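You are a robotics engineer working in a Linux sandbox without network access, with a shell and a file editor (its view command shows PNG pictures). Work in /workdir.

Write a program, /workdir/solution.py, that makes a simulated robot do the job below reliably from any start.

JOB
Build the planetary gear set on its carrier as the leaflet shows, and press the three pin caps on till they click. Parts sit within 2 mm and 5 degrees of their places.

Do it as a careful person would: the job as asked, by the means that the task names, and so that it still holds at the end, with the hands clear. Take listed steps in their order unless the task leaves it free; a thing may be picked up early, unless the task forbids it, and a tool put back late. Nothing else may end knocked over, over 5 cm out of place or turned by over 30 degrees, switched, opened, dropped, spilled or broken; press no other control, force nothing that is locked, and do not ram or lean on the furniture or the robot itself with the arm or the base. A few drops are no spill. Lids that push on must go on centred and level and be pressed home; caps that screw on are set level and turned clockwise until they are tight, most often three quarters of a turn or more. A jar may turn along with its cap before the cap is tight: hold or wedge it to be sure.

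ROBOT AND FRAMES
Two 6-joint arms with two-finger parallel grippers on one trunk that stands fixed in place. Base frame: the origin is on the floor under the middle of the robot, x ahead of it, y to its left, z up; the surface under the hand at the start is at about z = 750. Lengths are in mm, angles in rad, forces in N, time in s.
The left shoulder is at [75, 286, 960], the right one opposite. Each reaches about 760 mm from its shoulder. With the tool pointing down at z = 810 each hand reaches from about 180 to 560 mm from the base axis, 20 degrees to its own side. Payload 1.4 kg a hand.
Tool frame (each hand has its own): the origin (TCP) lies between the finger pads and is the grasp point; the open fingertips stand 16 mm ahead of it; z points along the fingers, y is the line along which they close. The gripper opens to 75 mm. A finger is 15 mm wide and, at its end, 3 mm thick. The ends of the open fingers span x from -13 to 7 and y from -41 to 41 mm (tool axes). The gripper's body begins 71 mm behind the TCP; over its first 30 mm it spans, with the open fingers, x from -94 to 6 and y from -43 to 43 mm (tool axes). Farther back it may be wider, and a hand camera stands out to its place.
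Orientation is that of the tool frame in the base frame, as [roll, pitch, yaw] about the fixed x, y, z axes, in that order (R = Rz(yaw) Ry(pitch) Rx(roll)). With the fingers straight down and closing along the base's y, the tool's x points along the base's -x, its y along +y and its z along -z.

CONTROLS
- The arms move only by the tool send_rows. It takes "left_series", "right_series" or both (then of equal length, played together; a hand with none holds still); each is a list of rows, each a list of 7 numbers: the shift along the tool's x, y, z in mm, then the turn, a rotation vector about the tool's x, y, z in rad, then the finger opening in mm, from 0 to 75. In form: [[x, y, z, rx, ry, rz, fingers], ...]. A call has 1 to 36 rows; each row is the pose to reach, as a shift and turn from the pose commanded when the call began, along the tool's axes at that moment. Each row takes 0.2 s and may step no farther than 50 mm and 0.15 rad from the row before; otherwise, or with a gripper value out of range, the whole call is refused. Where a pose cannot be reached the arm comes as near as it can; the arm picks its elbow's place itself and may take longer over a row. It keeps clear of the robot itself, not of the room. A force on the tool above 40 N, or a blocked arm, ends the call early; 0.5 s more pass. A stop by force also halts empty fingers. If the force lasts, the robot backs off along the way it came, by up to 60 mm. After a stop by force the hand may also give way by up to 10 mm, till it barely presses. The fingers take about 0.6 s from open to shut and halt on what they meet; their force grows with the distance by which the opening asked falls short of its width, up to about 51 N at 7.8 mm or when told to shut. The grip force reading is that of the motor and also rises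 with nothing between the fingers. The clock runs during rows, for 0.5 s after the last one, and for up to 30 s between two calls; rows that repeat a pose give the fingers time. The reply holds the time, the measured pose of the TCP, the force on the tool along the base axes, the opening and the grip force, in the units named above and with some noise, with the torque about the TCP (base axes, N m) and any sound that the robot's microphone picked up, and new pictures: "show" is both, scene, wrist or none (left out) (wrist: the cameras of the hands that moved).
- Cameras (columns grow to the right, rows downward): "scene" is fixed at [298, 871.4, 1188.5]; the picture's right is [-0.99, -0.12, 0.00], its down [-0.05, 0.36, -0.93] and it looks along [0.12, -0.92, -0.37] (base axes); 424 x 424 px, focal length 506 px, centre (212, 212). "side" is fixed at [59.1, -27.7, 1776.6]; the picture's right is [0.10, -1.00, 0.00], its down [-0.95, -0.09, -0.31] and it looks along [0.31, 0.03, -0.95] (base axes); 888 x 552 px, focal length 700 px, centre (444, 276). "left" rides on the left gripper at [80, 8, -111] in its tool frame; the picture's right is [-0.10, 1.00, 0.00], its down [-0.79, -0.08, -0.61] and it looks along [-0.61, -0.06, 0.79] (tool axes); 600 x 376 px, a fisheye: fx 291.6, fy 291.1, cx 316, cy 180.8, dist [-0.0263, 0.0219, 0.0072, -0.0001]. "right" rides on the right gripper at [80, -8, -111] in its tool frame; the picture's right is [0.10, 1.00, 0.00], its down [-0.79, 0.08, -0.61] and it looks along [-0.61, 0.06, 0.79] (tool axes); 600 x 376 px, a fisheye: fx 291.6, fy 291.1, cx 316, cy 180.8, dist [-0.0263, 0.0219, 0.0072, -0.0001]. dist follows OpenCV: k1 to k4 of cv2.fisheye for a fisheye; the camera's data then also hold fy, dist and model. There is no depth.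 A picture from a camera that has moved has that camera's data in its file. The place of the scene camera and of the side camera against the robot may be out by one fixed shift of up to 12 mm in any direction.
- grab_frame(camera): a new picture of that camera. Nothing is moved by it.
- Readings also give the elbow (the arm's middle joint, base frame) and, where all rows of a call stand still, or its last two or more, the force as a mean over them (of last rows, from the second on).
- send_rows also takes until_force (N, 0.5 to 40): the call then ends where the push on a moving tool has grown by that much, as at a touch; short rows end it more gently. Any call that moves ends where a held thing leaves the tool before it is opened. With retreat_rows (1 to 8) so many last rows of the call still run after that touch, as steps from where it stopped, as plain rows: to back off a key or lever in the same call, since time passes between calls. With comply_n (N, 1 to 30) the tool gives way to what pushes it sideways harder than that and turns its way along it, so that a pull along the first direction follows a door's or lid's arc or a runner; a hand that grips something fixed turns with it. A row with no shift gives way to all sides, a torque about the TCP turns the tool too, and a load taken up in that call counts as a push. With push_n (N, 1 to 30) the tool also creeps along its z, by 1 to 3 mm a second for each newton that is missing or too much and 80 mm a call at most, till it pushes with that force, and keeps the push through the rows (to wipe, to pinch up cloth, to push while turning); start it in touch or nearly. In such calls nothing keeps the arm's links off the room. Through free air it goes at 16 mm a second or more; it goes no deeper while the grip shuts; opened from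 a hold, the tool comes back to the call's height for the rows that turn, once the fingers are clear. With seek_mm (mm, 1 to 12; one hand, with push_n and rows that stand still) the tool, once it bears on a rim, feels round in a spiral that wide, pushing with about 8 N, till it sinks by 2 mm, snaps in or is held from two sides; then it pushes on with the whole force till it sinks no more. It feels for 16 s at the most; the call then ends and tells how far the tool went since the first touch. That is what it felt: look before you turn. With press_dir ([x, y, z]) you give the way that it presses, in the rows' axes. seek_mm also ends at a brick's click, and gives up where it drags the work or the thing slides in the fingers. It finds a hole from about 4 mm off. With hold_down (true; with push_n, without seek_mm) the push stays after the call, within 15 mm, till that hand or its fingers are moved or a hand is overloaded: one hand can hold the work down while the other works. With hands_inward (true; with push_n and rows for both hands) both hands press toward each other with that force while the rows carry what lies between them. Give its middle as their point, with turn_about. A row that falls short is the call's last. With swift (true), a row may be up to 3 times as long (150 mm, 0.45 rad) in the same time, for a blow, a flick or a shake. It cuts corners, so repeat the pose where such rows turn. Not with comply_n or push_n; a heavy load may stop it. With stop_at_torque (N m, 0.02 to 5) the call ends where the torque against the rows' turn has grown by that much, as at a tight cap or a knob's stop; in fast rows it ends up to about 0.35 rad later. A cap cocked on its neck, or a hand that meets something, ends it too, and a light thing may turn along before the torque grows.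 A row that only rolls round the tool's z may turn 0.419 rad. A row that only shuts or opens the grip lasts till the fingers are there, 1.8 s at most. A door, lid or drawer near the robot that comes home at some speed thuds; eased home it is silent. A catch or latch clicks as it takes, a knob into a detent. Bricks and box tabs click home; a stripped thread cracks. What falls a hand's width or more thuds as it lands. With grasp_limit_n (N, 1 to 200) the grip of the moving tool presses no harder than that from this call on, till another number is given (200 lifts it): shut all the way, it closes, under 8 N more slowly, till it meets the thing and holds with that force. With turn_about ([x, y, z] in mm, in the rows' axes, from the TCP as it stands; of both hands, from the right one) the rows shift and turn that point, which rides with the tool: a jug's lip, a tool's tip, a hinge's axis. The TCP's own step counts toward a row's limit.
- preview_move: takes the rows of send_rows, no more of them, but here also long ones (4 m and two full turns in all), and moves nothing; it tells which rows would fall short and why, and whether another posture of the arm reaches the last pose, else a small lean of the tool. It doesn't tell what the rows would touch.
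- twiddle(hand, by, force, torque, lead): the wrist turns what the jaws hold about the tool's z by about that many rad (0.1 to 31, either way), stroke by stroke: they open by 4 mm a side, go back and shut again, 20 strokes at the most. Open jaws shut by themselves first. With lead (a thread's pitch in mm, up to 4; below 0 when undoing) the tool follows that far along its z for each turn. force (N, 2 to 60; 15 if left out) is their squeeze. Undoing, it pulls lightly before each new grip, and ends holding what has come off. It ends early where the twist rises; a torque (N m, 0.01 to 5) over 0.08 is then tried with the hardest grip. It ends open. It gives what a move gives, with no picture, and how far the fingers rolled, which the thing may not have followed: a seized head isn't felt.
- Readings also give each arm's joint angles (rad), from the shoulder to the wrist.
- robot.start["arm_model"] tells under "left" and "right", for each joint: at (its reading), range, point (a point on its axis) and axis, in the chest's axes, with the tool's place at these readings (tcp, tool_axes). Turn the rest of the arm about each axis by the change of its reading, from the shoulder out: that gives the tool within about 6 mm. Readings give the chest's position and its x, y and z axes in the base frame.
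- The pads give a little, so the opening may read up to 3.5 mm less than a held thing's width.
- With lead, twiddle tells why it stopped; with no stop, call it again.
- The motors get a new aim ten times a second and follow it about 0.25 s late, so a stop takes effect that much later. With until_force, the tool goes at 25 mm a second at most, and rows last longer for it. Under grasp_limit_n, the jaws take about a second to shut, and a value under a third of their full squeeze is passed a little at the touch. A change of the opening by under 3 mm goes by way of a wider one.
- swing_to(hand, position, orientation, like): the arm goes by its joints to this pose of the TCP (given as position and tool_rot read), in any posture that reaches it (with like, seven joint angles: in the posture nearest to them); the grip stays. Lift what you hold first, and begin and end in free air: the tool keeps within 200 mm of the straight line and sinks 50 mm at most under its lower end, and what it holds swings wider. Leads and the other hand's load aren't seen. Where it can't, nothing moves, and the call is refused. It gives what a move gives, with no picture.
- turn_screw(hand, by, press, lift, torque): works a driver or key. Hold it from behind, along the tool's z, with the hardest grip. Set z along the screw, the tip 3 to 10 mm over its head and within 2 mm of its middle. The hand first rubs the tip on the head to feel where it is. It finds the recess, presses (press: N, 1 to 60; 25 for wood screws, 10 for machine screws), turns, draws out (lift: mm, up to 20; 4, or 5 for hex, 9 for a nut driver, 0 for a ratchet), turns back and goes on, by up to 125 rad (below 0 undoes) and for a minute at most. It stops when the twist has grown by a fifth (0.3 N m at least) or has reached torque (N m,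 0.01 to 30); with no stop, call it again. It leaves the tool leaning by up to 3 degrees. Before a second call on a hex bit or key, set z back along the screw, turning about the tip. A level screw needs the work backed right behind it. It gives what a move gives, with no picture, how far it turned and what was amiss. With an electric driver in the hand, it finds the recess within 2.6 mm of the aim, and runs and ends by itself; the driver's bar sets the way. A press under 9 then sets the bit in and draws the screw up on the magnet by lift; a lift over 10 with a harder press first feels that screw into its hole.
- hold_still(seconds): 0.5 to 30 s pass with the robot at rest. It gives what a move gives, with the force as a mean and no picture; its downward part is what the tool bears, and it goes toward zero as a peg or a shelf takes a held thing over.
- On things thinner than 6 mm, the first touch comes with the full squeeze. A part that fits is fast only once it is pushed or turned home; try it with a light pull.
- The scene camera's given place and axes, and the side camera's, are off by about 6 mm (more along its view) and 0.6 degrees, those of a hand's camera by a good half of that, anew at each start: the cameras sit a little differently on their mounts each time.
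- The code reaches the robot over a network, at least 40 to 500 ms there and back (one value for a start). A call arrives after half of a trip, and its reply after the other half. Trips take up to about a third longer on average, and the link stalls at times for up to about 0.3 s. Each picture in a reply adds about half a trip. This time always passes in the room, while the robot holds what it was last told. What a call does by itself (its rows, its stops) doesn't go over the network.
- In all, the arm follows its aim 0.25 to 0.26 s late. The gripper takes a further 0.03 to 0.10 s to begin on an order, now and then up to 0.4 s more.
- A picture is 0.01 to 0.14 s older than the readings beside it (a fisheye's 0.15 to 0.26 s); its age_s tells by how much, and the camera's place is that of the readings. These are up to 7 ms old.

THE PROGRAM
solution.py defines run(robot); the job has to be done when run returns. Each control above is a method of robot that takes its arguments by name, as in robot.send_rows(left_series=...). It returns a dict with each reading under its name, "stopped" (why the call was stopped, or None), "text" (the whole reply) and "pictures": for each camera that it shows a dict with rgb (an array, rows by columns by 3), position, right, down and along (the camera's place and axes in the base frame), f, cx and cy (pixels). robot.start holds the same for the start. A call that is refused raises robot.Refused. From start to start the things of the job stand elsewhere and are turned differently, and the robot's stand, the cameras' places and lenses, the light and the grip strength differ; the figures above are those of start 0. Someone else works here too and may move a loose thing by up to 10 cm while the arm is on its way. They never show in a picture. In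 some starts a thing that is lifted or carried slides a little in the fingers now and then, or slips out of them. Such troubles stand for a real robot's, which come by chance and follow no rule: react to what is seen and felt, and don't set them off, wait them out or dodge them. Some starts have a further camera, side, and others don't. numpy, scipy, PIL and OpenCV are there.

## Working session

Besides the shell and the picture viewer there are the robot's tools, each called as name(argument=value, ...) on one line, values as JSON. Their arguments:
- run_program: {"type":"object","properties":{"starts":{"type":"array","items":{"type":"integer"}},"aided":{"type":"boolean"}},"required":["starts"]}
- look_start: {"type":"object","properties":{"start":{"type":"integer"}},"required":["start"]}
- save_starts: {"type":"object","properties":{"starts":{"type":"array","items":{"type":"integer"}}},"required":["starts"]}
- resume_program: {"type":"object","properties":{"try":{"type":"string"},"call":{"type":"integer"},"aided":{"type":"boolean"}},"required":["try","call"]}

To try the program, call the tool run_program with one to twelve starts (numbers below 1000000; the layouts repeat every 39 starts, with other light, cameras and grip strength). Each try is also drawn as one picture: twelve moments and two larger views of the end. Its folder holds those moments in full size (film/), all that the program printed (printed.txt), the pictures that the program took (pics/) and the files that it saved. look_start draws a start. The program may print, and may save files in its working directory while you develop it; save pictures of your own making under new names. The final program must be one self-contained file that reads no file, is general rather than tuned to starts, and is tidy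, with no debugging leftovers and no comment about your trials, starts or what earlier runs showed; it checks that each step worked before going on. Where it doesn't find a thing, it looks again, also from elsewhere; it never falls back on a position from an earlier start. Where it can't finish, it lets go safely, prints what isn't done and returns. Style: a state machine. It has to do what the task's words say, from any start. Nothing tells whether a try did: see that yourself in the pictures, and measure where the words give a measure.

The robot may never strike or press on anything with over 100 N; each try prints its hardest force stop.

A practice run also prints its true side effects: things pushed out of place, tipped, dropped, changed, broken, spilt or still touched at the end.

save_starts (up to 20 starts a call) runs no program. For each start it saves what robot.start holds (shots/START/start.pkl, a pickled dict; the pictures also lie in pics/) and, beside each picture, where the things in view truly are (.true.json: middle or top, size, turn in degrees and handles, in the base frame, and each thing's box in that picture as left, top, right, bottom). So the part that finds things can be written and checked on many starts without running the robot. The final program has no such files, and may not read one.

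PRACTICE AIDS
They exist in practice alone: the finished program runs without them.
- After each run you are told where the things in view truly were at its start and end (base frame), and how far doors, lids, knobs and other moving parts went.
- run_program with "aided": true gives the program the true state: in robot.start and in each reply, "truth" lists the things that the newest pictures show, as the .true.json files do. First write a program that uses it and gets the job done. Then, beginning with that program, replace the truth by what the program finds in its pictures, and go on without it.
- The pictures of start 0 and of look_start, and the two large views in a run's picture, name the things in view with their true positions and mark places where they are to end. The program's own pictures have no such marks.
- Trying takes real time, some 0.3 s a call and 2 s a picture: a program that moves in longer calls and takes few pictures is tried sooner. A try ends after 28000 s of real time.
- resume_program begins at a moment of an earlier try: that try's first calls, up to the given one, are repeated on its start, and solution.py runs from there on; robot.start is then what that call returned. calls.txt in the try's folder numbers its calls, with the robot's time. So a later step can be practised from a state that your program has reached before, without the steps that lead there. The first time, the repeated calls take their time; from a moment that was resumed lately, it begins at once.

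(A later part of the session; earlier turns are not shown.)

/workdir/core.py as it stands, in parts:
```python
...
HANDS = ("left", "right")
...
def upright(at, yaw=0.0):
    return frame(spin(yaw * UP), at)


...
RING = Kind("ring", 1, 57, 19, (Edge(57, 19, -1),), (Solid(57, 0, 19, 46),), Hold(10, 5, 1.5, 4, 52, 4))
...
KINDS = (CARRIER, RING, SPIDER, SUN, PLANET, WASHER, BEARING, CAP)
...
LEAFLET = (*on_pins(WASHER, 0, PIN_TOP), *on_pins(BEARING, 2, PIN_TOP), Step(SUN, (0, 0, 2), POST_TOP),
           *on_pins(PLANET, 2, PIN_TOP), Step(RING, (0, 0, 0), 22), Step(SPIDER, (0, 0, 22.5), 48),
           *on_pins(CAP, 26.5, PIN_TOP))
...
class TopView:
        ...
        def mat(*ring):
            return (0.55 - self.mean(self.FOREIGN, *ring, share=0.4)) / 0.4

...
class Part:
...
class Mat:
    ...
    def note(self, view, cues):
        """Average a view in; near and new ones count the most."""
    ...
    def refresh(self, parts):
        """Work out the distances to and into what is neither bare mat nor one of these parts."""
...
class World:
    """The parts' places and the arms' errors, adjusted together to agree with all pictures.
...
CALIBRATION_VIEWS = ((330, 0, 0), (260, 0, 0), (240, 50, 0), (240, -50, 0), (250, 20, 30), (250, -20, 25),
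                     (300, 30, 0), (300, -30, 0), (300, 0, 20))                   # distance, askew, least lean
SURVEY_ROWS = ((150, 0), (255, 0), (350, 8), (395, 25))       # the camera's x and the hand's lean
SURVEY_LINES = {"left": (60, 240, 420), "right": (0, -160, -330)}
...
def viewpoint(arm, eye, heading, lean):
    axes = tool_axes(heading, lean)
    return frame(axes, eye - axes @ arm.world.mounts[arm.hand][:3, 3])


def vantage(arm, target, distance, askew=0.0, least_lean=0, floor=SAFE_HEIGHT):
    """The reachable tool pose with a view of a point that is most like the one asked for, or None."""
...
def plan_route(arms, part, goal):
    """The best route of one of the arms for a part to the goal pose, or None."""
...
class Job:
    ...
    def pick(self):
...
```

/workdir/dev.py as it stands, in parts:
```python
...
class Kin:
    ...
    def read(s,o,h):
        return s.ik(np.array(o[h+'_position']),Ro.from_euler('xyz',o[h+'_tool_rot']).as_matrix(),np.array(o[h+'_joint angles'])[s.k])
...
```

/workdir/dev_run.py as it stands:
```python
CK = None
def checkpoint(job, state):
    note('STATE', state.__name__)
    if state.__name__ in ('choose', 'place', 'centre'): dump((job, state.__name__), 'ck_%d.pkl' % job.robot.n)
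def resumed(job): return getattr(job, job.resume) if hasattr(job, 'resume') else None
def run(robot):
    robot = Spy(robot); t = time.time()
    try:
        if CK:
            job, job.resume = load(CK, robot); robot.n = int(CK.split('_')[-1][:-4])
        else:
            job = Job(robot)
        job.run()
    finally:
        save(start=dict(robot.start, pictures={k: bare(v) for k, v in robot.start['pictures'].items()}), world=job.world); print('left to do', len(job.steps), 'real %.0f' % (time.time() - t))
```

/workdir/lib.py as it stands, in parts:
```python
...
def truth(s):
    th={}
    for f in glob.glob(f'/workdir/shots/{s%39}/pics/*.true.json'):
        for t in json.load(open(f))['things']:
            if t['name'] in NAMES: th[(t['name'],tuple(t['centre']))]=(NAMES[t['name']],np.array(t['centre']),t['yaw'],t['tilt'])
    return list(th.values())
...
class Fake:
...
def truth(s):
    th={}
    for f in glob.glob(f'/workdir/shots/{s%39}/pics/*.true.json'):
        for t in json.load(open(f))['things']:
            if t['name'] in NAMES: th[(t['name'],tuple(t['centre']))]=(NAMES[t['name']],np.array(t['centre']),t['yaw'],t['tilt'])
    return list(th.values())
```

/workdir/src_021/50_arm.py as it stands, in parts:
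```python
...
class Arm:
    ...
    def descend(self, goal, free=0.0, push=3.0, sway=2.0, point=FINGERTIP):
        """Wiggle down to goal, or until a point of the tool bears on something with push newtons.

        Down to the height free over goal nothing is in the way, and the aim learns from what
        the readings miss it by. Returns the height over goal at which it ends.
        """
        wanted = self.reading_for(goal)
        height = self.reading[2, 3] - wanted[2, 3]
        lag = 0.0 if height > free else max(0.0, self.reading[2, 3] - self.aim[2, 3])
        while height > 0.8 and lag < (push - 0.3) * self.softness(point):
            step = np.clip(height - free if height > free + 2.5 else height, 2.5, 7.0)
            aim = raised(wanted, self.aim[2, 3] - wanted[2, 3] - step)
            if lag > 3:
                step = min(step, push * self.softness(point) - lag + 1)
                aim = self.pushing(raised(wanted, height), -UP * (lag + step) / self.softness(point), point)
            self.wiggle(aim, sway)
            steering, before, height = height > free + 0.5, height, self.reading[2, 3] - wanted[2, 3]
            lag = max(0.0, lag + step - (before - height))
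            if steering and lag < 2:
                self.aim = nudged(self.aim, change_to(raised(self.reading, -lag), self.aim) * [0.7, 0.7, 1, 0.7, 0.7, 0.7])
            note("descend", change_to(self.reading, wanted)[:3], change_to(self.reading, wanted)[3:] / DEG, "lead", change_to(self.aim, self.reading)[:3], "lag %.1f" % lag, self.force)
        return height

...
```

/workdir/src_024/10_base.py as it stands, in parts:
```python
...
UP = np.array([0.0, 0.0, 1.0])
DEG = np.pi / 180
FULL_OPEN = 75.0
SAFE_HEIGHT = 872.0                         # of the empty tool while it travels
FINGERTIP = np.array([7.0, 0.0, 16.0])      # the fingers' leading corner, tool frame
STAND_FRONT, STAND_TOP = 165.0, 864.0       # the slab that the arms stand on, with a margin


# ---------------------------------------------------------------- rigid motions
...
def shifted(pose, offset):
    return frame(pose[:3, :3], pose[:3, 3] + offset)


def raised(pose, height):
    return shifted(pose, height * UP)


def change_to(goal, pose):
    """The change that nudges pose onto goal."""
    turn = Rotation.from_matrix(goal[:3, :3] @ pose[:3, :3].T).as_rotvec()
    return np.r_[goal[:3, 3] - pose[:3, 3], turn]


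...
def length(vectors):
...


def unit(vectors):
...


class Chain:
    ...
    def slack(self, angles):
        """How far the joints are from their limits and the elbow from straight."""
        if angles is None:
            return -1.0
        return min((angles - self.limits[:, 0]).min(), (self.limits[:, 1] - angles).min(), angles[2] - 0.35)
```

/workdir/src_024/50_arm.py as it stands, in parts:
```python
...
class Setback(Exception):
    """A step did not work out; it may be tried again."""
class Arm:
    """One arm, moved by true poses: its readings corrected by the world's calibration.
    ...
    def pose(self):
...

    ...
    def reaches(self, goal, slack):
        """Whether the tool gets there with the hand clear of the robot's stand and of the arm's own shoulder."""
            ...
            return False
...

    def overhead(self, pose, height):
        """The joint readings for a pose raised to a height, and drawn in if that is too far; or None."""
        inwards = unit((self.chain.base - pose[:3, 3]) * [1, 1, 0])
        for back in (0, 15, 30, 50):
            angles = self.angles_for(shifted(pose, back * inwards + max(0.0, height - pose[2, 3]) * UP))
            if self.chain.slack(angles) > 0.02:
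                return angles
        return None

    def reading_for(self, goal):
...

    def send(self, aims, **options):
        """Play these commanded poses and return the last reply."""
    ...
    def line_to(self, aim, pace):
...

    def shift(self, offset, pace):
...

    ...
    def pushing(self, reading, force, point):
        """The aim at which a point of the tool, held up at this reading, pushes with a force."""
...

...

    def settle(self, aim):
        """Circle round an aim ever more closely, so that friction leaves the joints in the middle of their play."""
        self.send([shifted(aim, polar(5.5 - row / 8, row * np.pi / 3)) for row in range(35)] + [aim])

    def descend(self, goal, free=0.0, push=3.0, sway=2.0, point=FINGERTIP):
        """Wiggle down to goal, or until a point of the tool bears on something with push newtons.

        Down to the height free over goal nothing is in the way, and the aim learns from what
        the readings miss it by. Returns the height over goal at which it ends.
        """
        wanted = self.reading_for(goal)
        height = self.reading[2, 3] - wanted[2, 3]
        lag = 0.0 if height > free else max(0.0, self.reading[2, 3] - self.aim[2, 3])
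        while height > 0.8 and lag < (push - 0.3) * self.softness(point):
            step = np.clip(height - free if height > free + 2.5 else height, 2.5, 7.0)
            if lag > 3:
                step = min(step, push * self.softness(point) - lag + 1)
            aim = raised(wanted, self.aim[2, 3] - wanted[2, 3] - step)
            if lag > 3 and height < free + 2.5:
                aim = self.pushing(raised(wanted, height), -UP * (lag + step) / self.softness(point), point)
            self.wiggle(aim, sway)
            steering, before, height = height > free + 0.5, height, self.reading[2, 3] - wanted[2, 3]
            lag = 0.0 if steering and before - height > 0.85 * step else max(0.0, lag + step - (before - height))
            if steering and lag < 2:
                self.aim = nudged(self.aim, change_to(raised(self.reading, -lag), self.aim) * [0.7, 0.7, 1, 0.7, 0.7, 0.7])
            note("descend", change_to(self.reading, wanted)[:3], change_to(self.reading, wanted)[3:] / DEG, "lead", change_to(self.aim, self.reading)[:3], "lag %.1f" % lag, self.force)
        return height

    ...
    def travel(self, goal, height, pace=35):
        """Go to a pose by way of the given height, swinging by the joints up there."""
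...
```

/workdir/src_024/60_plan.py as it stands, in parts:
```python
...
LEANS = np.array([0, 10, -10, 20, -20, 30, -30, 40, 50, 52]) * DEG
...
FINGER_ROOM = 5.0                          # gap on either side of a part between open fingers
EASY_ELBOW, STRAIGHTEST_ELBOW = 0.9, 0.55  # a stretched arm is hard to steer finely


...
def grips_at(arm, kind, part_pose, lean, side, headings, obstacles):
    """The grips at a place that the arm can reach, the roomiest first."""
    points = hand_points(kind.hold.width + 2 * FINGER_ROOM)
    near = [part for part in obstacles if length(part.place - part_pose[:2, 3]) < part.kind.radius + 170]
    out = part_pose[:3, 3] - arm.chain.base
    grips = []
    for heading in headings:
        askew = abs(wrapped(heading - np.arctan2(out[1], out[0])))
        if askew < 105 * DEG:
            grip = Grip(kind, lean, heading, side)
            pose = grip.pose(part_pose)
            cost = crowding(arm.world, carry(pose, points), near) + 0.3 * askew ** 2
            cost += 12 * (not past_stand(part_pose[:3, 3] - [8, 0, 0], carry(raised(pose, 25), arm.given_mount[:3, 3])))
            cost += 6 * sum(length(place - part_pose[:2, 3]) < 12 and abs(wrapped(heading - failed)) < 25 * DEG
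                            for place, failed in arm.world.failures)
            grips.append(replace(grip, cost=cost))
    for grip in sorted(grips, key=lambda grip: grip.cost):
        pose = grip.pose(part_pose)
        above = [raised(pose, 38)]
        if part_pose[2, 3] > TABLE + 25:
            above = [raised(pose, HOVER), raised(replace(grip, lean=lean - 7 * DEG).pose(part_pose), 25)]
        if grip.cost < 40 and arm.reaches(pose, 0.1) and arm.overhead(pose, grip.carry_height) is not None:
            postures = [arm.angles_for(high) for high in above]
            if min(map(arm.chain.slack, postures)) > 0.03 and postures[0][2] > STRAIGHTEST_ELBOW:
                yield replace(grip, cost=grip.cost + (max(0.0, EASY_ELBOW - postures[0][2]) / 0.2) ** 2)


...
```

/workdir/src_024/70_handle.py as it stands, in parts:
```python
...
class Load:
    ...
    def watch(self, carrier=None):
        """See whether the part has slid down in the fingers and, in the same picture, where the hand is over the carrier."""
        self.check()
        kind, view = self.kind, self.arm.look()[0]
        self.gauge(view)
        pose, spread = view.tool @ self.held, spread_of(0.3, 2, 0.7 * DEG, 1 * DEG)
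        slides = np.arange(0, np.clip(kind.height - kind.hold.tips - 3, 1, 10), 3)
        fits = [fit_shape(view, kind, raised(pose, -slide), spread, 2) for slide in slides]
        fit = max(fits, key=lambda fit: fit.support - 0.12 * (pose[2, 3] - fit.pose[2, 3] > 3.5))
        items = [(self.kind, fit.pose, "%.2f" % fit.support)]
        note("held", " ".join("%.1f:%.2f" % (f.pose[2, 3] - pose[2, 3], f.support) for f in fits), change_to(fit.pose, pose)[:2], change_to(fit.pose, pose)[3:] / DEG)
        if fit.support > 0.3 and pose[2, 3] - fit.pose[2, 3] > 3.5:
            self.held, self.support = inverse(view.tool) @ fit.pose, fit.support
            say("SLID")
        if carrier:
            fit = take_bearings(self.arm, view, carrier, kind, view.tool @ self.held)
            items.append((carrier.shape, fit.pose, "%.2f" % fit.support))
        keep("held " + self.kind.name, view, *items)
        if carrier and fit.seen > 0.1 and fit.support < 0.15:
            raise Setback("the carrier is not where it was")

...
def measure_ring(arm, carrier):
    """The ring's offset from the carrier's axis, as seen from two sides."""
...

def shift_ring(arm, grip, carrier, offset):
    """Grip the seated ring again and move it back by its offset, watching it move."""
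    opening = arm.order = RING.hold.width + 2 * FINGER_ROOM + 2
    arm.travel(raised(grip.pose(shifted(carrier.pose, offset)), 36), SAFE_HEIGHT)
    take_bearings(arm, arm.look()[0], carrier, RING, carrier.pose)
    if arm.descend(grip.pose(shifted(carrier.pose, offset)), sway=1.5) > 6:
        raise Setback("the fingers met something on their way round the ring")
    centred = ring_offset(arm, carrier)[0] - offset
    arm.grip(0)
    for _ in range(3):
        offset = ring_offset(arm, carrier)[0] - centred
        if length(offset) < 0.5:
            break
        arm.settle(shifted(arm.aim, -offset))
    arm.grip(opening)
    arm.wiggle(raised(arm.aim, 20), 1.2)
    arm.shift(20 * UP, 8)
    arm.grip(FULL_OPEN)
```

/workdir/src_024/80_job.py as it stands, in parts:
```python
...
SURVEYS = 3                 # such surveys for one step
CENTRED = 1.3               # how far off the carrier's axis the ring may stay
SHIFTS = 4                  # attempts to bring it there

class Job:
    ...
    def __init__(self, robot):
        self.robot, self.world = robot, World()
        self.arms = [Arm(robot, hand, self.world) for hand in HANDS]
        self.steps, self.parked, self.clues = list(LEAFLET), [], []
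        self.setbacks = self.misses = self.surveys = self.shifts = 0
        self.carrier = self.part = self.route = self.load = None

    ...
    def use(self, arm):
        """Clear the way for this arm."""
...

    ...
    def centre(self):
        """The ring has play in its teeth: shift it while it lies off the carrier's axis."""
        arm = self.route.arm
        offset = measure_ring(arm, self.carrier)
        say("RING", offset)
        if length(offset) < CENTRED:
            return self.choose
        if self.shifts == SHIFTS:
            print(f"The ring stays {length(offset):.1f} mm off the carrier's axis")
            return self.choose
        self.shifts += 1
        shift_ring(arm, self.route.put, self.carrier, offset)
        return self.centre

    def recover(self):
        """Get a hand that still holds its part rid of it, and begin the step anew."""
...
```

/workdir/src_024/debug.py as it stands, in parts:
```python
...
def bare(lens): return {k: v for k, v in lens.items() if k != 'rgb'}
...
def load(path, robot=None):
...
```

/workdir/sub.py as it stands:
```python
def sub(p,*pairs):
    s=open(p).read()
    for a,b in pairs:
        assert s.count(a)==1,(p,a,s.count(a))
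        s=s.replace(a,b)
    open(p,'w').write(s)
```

View /workdir/v/a.png

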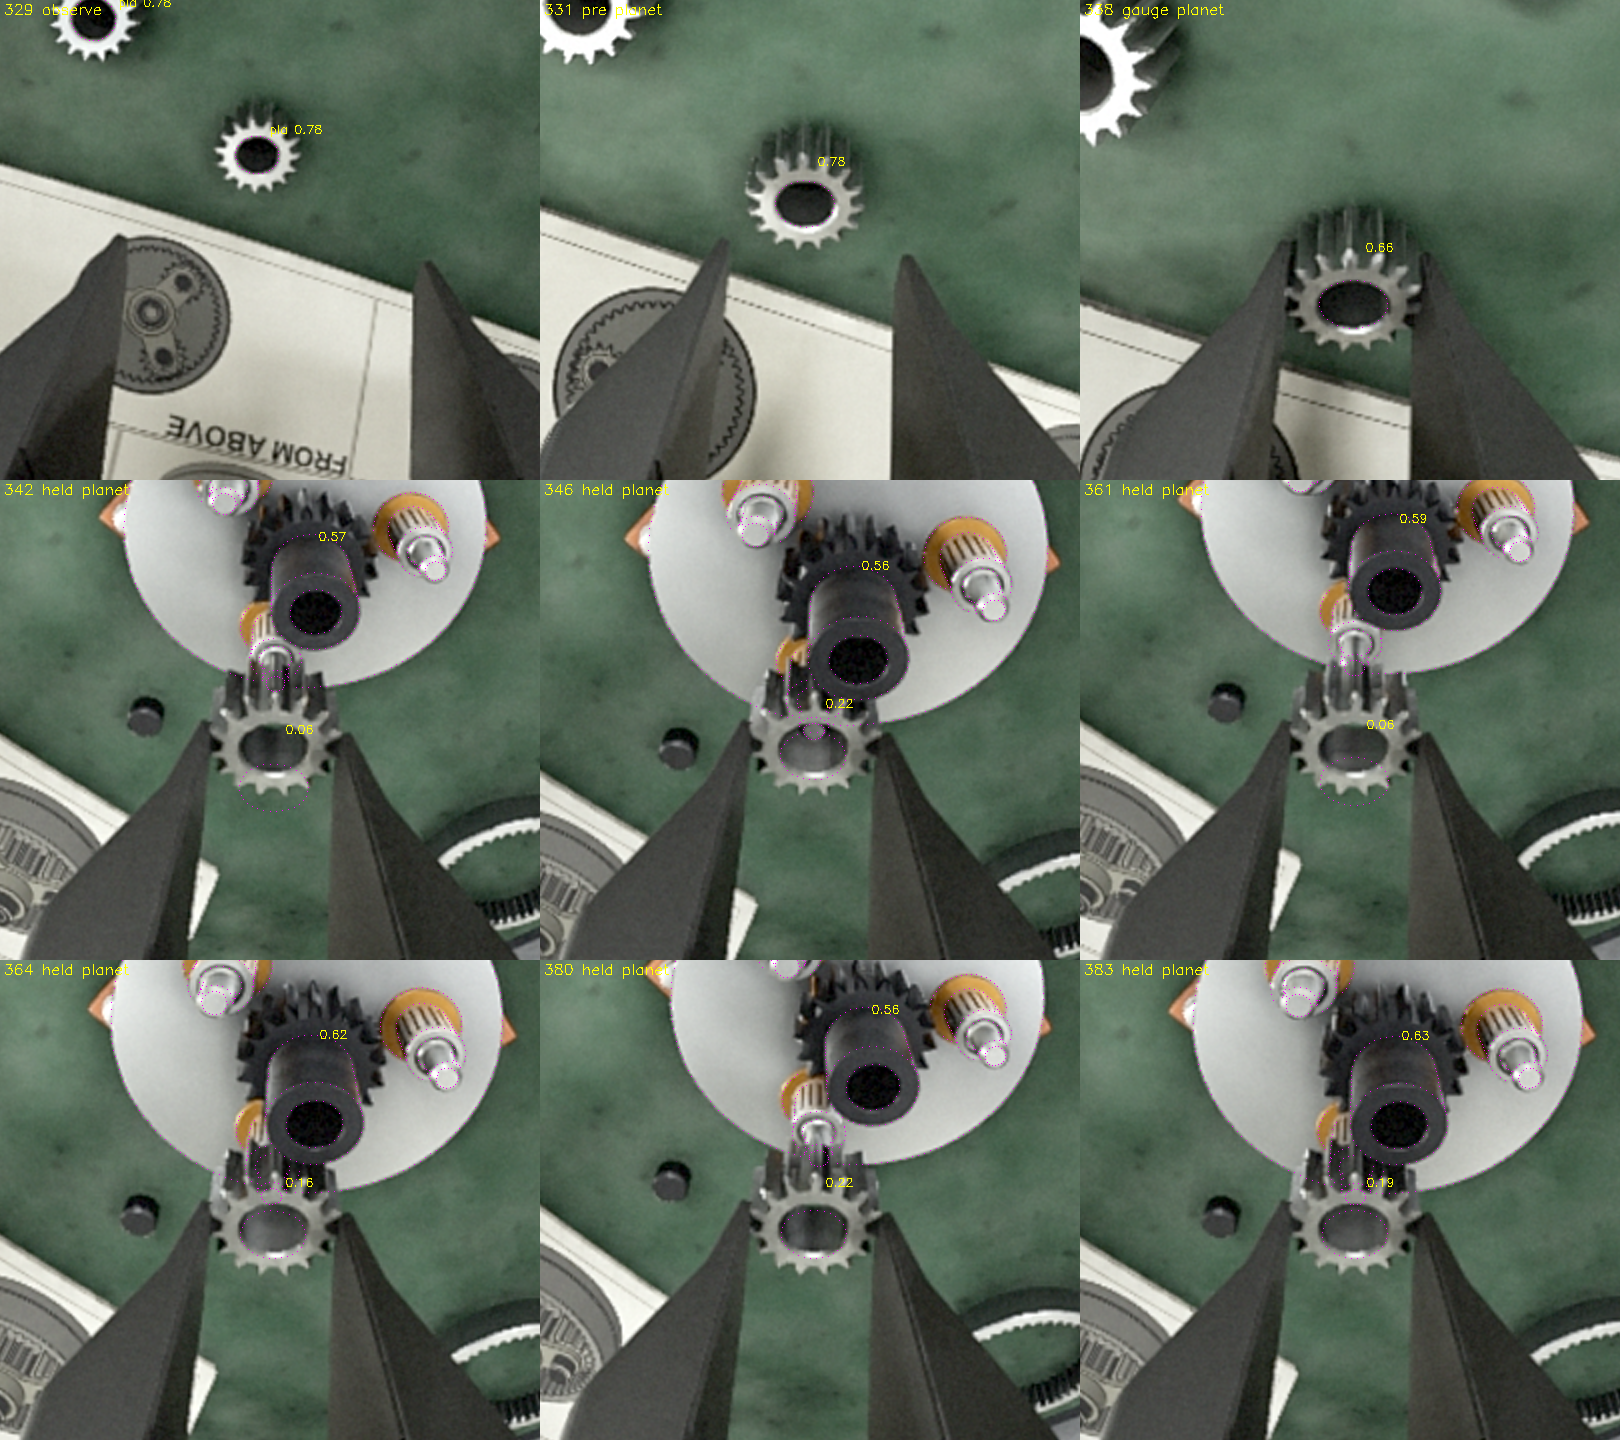

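```bash
cd /workdir && python3 - <<'E'
from sub import sub
import re
sub('src/10_base.py',
 ("angles[2] - 0.35)", "angles[2] - STRAIGHTEST_ELBOW)"),
 ("# the slab that the arms stand on, with a margin\n", "# the slab that the arms stand on, with a margin\nEASY_ELBOW, STRAIGHTEST_ELBOW = 0.9, 0.55   # a stretched arm is hard to steer\n"))
sub('src/60_plan.py',
 ("EASY_ELBOW, STRAIGHTEST_ELBOW = 0.9, 0.55  # a stretched arm is hard to steer finely\n", ""),
 (" > 0.03 and postures[0][2] > STRAIGHTEST_ELBOW:", " > 0.03:"))
s=open('src/50_arm.py').read()
a=s.index("    def settle(self");b=s.index("    def descend(self")
open('src/50_arm.py','w').write(s[:a]+s[b:])
sub('src/50_arm.py',
 ('''            lag = 0.0 if steering and before - height > 0.85 * step else max(0.0, lag + step - (before - height))
''','''            lag = max(0.0, lag + step - (before - height))
            if steering:
                lag = 0.0 if before - height > 0.85 * step else np.clip(self.reading[2, 3] - self.aim[2, 3], 0, lag)
'''))
s=open('src/70_handle.py').read()
a=s.index("def shift_ring(")
s=s[:a]+'''def push_ring(arm, carrier, offset, force):
    """Push the ring back from the side where it stands out, with the back of a finger. Returns whether the arm gets there."""
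    way = unit(offset)
    beside = shifted(carrier.pose, offset + 19 * way + 4 * UP)
    grips = [replace(grip, cost=grip.cost + (lean / (25 * DEG)) ** 2) for lean, side in product(LEANS, (-1, 1))
             for grip in grips_at(arm, RING, beside, lean, side, [np.arctan2(way[1], way[0]) + side * np.pi / 2], [])]
    if not grips:
        return False
    start = min(grips, key=lambda grip: grip.cost).pose(beside)
    arm.order = 0.0
    arm.travel(raised(start, 28), SAFE_HEIGHT)
    if arm.descend(start, sway=1.5) > 5:
        raise Setback("the fingers met something beside the ring")
    back, touch = arm.aim, arm.reading_for(shifted(start, -offset - 10 * way))
    arm.send(arm.line_to(arm.pushing(touch, -force * way, FINGERTIP), 2))
    note("pushed", change_to(arm.reading, touch)[:3], "way", way, "lead", change_to(arm.aim, arm.reading)[:3], arm.force)
    arm.send(arm.line_to(back, 4))
    arm.shift(40 * UP, 8)
    arm.grip(FULL_OPEN)
    return True
'''
open('src/70_handle.py','w').write(s)
sub('src/70_handle.py',
 ("if fit.support > 0.3 and pose[2, 3] - fit.pose[2, 3] > 3.5:", "if fit.support > 0.18 and pose[2, 3] - fit.pose[2, 3] > 3.5:"))
sub('src/80_job.py',
 ('''        if length(offset) < CENTRED:
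            return self.choose
        if self.shifts == SHIFTS:
            print(f"The ring stays {length(offset):.1f} mm off the carrier's axis")
            return self.choose
        self.shifts += 1
        shift_ring(arm, self.route.put, self.carrier, offset)
        return self.centre
''','''        if length(offset) < CENTRED:
            return self.choose
        if self.pushes:
            force = self.pushes.pop(0)
            for arm in sorted(self.arms, key=lambda arm: arm in self.parked):
                if push_ring(self.use(arm), self.carrier, offset, force):
                    return self.centre
        print(f"The ring stays {length(offset):.1f} mm off the carrier's axis")
        return self.choose
'''),
 ('''        arm = self.route.arm
        offset = measure_ring(arm, self.carrier)''','''        offset = measure_ring(self.use(self.route.arm), self.carrier)'''),
 ("shift it while it lies off", "push it back while it lies off"),
 (" = self.shifts = 0", " = 0"),
 ("self.steps, self.parked, self.clues = list(LEAFLET), [], []", "self.steps, self.pushes, self.parked, self.clues = list(LEAFLET), list(RING_PUSHES), [], []"),
 ("SHIFTS = 4                  # attempts to bring it there", "RING_PUSHES = (5, 7, 7, 9)  # the forces with which it is brought there"),
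 ("CENTRED = 1.3 ", "CENTRED = 1.35"))
E
./build.sh dev_run.py; cat plantest.py; grep -n "1.35" src/80_job.py; (OMP_NUM_THREADS=1 timeout 570 python3 plantest.py 0 > pt0.txt 2>&1 &) ; OMP_NUM_THREADS=1 timeout 570 python3 plantest.py 1 > pt1.txt 2>&1; sleep 5; cat pt0.txt pt1.txt | cut -c1-250
```

```text
from lib import *
import collections
def test(s,seed):
    st=pickle.load(open(f'shots/{s}/start.pkl','rb'));W=World();rng=np.random.default_rng(seed)
    for h in HANDS: W.errors[h]=rng.normal(size=18)*W.ERROR_SPREAD*.8
    arms=[Arm(Fake(st),h,W) for h in HANDS];W.mat.bare=np.pad(np.ones_like(W.mat.bare)[8:-8,8:-8],8);car=None
    T=truth(s)
    for k,c,yaw,tilt in T:
        p=Part(k,upright([*c[:2],rest_height(k)],(yaw+120)*DEG if k is CARRIER else yaw*DEG),4);W.parts.append(p)
        if k is CARRIER: car=p
    if car is None:
        car=Part(CARRIER,upright([*CARS.get(s,(495,65)),780],30*DEG),4);W.parts.append(car)
        for p in W.parts[:-1]:
            if length(p.place-car.place)<90: return 'unknown carrier'
    out=[]
    for step in LEAFLET:
        seat=car.pose@upright(step.seat)
        for n in range(3):
            c=[(p,r) for p in W.of_kind(step.kind)[:1] for r in [plan(arms,p,seat)]]
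            if not c: out.append('none');break
            p,r=c[0]
            if not r: out.append('%s!NOPLAN(%d,%d)'%(step.kind.name[:2],*p.place));p.present=False;break
            p.present=False;k=p.kind;arm=r.arm
            ld=Load(arm,k,r.pick,None,inverse(r.pick.pose(p.pose))@p.pose)
            poses=[raised(r.pick.pose(p.pose),k.height-k.hold.tips+17),raised(r.pick.pose(p.pose),-6)]
            poses+=[ld.tool_for(r.put,r.goal,h,t*k.hold.twist*DEG) for h in ((step.entry-step.seat[2]+21,-3) if r.final else (18,-6)) for t in (-1,0,1)]
            bad=[i for i,q in enumerate(poses) if arm.slack(q)<0 or arm.overhead(q,r.pick.carry_height) is None]
            out.append('%s%s%.0f%s%s'%(k.name[:2],arm.hand[0].upper(),r.pick.lean/DEG,'' if r.final else 'v','!%s'%bad if bad else ''))
            if r.final: break
            W.parts.append(Part(k,r.goal,5,handed=True))
        car.build_on(step)
    return ' '.join(out)
CARS={}
for s in range(int(sys.argv[1]),39,2): print(s,test(s,s),flush=True)
8:CENTRED = 1.35              # how far off the carrier's axis the ring may stay
0 waL10 waR10 waR0 beR20 beL-10 beL20 suL0 plR20 plR0 plL0 riL0 spL0 caR30 caL10 caR10
2 waL10 waL0 waR10 beL0 beL10 beR10 suL10 plL0 plR10 plL20 riL0 spL0 caL0 caR10 caR10
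4 waL10 waR20 waL20 beL10 beR20 beL10 suL0 plR0v plL0 plR20 plR30 riL10 spL0 caR30 caL10 caR20
6 waR10v waL10 waR10 waR10 beL10 beL0 beR10 suL10 plR0v plL10 plL0 plR10 riL0 spL10 caR30 caR10 caR10
8 waL30 waL30 waR30 beL20 beR30 beR30 suL10 plL20 plL30 plL20 riL10 spL0 caL30 caL20 caR30
10 unknown carrier
12 waR30 waR10v waL10 waR20 beR0v beL30 beL10 beR20 suL20 plL30 plL10 plR20 riL10 spL20 caR50 caR30 caR30
14 waL0 waR0v waL0 waR0 beL0 beR0v beL0 beL10 suL0 plR0v plL0 plL20 plR20 riL0 spL0 caL0 caL10 caR-30v caL0
16 waR10v waL0 waL0 waR20 beL10 beL0 beR20 suL0 plL10 plL0 plR20 riL0 spL0 caR30 caL20 caL10
18 waL10 waL20 waL10 beL10 beL0 beL0 suL0 plL-10 plR0v plL0 plR20 riL0 spL0 caL0 caL10 caL10
20 waL0 waR0v waL0 waL20 beL20 beL0 beR20v beL0 suL20 plL0 plR0v plL0 plR0v plL0 riL0 spL0 caL10 caL20 caR30
22 unknown carrier
24 waL0 waL0 waL20 beL0 beL20 beL30 suL0 plL20 plL0 plL0 riL0 spL0 caL0 caL10 caR0v caL0
26 waL0 waL0 waR0v waL0 beR20v beL0 beL0 beL20 suL0 plL20 plL10 plL20 riL0 spL0 caL10 caL10 caR52v caL0
28 waL20 waR10v waL10 waR30 beL30 beR0v beL10 beR30 suL10 plR40 plR0v plL10 plL20 riL10 spL0 caR0v caL20 caR0v caL10 caR40
30 waL20 waL20 waR30 beR10v beL20 beL10 beL20 suL20 plR30v plL20 plR0v plL10 plL20 riL10 spL0 caL20 caR10v caL10 caR30
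32 waL30 waL10 waR30 beL40 beL40v beL10 beR40 suL10 plL20 plL10 plR30 riL10 spL0 caR10v caL20 caL20 caL30
1 waL10 waL10 waL10 beL10 beL0 beR10v beL0 suL30 plL30 plL20 plL0 riL0 spL0 caL10 caL10 caL10
3 waL20 waL10 waR30 beL20 beL10 beR30 suL20 plL20 plR10v plL10 plL20 riL10 spL0 caL20 caR20v caL10 caL20
5 waL20 waR0v waL10 waL-10 beL30 beL0 beR30 suL10 plL30 plL20 plL20 riL10 spL0 caL-30v caL20 caL10 caR30
7 waL0 waL10 waR0v waL0 beL0 beL20 beL20 suL0 plL0 plL10 plL30 riL10 spL0 caL20 caL10 caL0
9 waL20 waL20 waR30 beR0v beL20 beL20 beR30 suL10 plL30 plL10 plR30 riL10 spL0 caL20 caL30 caL20
11 waR10 waR0 waR0 beL0 beR0 beR20 suL0 plL20 plR0 plR0 riL0 spL0 caR20 caL10 caR10
13 waR20 waR0 waR0 beR10 beR0 beR0 suR10 plR20 plR0 plL30 riL10 spL20 caR20 caR10 caR20
15 unknown carrier
17 waR10v waL10 waR10 waR10 beR0v beL10 beR10 beR10 suL10 plL30 plL10 plR10 riL0 spL10 caL10 caR10 caR10
19 waL-10 waR0 waR0 beR20 beL0 beR0 suL10 plR20 plR0 plR0 riL0 spL0 caR20 caR10 caL20
21 waR0v waL10 waR10 waR10 beR0v beL10 beR10 beR10 suL10 plR0v plL10 plL0 plR30 riL0 spL0 caR30 caR10 caR10
23 waL10 waL10 waR10 beR20 beR10 beR10 suL10 plR20 plR10 plR10 riL0 spL10 caR30 caR10 caR10
25 waL20 waL10 waR20 beL0 beL30 beR20 suL0 plR10v plL0 plR20 plR30 riL0 spL0 caR30 caL10 caL10
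27 waR30 waL10 waR20 beR30 beR20 beR30 suL20 plR30 plR20 plR20 riL10 spL20 caR50 caR40v caL20 caR20
29 waR0 waR-10 waR0 beR0 beR0 beR0 suL10 plR0 plR0 plR0 riL0 spL-20 caR10 caR10 caR10
31 unknown carrier
33 unknown carrier
35 waR30 waR20 waR20 beR30 beR40v beL10 beR20 suL30 plR30 plR30 plR20 riL20 spL30 caR40 caL20 caR20
37 waL0 waL10 waL10 beL20 beL0 beR20 suL0 plL0 plL0 plR20 riL0 spL0 caL0 caR0v caL10 caL10
```

```bash
cd /workdir && python3 - <<'E'
from sub import sub
sub('src/50_arm.py',("for back in (0, 15, 30, 50):","for back in (0, 15, 30, 50, 70):"))
E
./build.sh dev_run.py; cat > vtest.py <<'E'
from lib import *
import lib
G=vantage.__globals__
def setup(s,seed):
    st=pickle.load(open(f'shots/{s}/start.pkl','rb'));W=World();rng=np.random.default_rng(seed)
    for h in HANDS: W.errors[h]=rng.normal(size=18)*W.ERROR_SPREAD*.9
    W.mat.bare=np.ones_like(W.mat.bare);W.mat.bare[0]=0;W.mat.refresh([])
    return W,[Arm(Fake(st),h,W) for h in HANDS]
far=set()
for s in range(39):
    for k,c,yaw,tilt in truth(s):
        d=min(length(np.array(c[:2])-[75,y]) for y in (286,-286))
        if d>585: far.add((round(d),s,k.name,*map(int,c[:2])))
far=sorted(far)[::-1];print(len(far),far[:14])
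K={k.name:k for k in KINDS}
for lim in (0.35,0.55):
    G['STRAIGHTEST_ELBOW']=lim
    out=[]
    for d,s,k,x,y in far[:8]:
        r=''
        for seed in range(5):
            W,arms=setup(0,seed);p=Part(K[k],upright([x,y,750]),4);W.parts.append(p)
            ro=plan_route(arms,p,upright([320,20,750]))
            r+=' %s%d/%d'%(ro.arm.hand[0],ro.pick.lean/DEG,sum(vantage(ro.arm,p.pose[:3,3],215,a*DEG) is not None for a in (0,40,-40))) if ro else ' NONE'
        print(lim,d,k,x,y,r,flush=True)
    W,arms=setup(0,1)
    print([[int(a.reaches(viewpoint(a,np.array([x,y,1000.]),0,l*DEG),.05)) for x,l in SURVEY_ROWS] for a in arms for y in SURVEY_LINES[a.hand]])
    for c in ((545,115),(545,15),(495,15),(395,15),(395,165)):
        print(c,[[int(vantage(a,np.array([*c,799.]),220,k*DEG) is not None) for k in (45,-45)]+[int(vantage(a,np.array([*c,780.]),d,k*DEG,l,892) is not None) for d,k,l in CALIBRATION_VIEWS] for a in arms])
E
OMP_NUM_THREADS=1 timeout 560 python3 vtest.py
```

```text
17 [(669, 26, 'cap', 715, -92), (650, 12, 'cap', 720, -206), (634, 27, 'cap', 648, 15), (623, 27, 'cap', 643, -31), (619, 32, 'bearing', 671, 119), (617, 35, 'cap', 647, -56), (611, 35, 'bearing', 620, -10), (608, 36, 'planet', 639, 58), (602, 32, 'bearing', 665, 167), (600, 34, 'cap', 609, -12), (596, 28, 'planet', 627, -60), (593, 33, 'planet', 660, -189), (593, 33, 'cap', 599, -8), (588, 38, 'cap', 615, 54)]
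0.35 669 cap 715 -92  r52/3 r52/3 r52/3 r52/3 r52/3
0.35 650 cap 720 -206  r50/3 r50/3 r50/3 r50/3 r50/3
0.35 634 cap 648 15  r50/3 l50/3 r50/3 r50/3 r50/3
0.35 623 cap 643 -31  r40/3 r50/3 r40/3 r40/3 r40/3
0.35 619 bearing 671 119  l40/3 l40/3 l40/3 l40/3 l40/3
0.35 617 cap 647 -56  r40/3 r40/3 r40/3 r40/3 r40/3
0.35 611 bearing 620 -10  r40/3 r40/3 r40/3 r40/3 r40/3
0.35 608 planet 639 58  l40/3 l40/3 l40/3 l40/3 l40/3
[[1, 1, 1, 1], [1, 1, 1, 1], [1, 1, 1, 1], [1, 1, 0, 0], [1, 1, 1, 1], [1, 1, 1, 1]]
(545, 115) [[1, 1, 1, 1, 1, 1, 1, 1, 1, 1, 1], [1, 1, 1, 1, 1, 1, 1, 1, 1, 1, 1]]
(545, 15) [[1, 1, 1, 1, 1, 1, 1, 1, 1, 1, 1], [1, 1, 1, 1, 1, 1, 1, 1, 1, 1, 1]]
(495, 15) [[1, 1, 1, 1, 1, 1, 1, 1, 1, 1, 1], [1, 1, 1, 1, 1, 1, 1, 1, 1, 1, 1]]
(395, 15) [[1, 1, 1, 1, 1, 1, 1, 1, 1, 1, 1], [1, 1, 1, 1, 1, 1, 1, 1, 1, 1, 1]]
(395, 165) [[1, 1, 1, 1, 1, 1, 1, 1, 1, 1, 1], [1, 1, 1, 1, 1, 1, 1, 1, 1, 1, 1]]
0.55 669 cap 715 -92  r52/3 r52/0 r52/3 r52/3 r52/3
0.55 650 cap 720 -206  r50/3 r50/3 r50/3 r50/3 r50/3
0.55 634 cap 648 15  r50/3 l50/3 r50/3 r50/3 r50/3
0.55 623 cap 643 -31  r40/3 r50/3 r40/3 r40/3 r40/3
0.55 619 bearing 671 119  l40/3 l40/3 l40/3 l40/3 l40/3
0.55 617 cap 647 -56  r40/3 r40/3 r40/3 r40/3 r40/3
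0.55 611 bearing 620 -10  r40/3 r40/3 r40/3 r40/3 r40/3
0.55 608 planet 639 58  l40/3 l40/3 l40/3 l40/3 l40/3
[[1, 1, 1, 1], [1, 1, 1, 1], [1, 1, 1, 1], [1, 1, 0, 0], [1, 1, 1, 1], [1, 1, 1, 1]]
(545, 115) [[1, 1, 1, 1, 1, 1, 1, 1, 1, 1, 1], [1, 1, 1, 1, 1, 1, 1, 1, 1, 1, 1]]
(545, 15) [[1, 1, 1, 1, 1, 1, 1, 1, 1, 1, 1], [1, 1, 1, 1, 1, 1, 1, 1, 1, 1, 1]]
(495, 15) [[1, 1, 1, 1, 1, 1, 1, 1, 1, 1, 1], [1, 1, 1, 1, 1, 1, 1, 1, 1, 1, 1]]
(395, 15) [[1, 1, 1, 1, 1, 1, 1, 1, 1, 1, 1], [1, 1, 1, 1, 1, 1, 1, 1, 1, 1, 1]]
(395, 165) [[1, 1, 1, 1, 1, 1, 1, 1, 1, 1, 1], [1, 1, 1, 1, 1, 1, 1, 1, 1, 1, 1]]/workdir/core.py:739: RuntimeWarning: overflow encountered in multiply
  self.room, self.depth = (self.CELL * cv2.distanceTransform(mask, cv2.DIST_L2, 3) for mask in (known, 1 - known))
```

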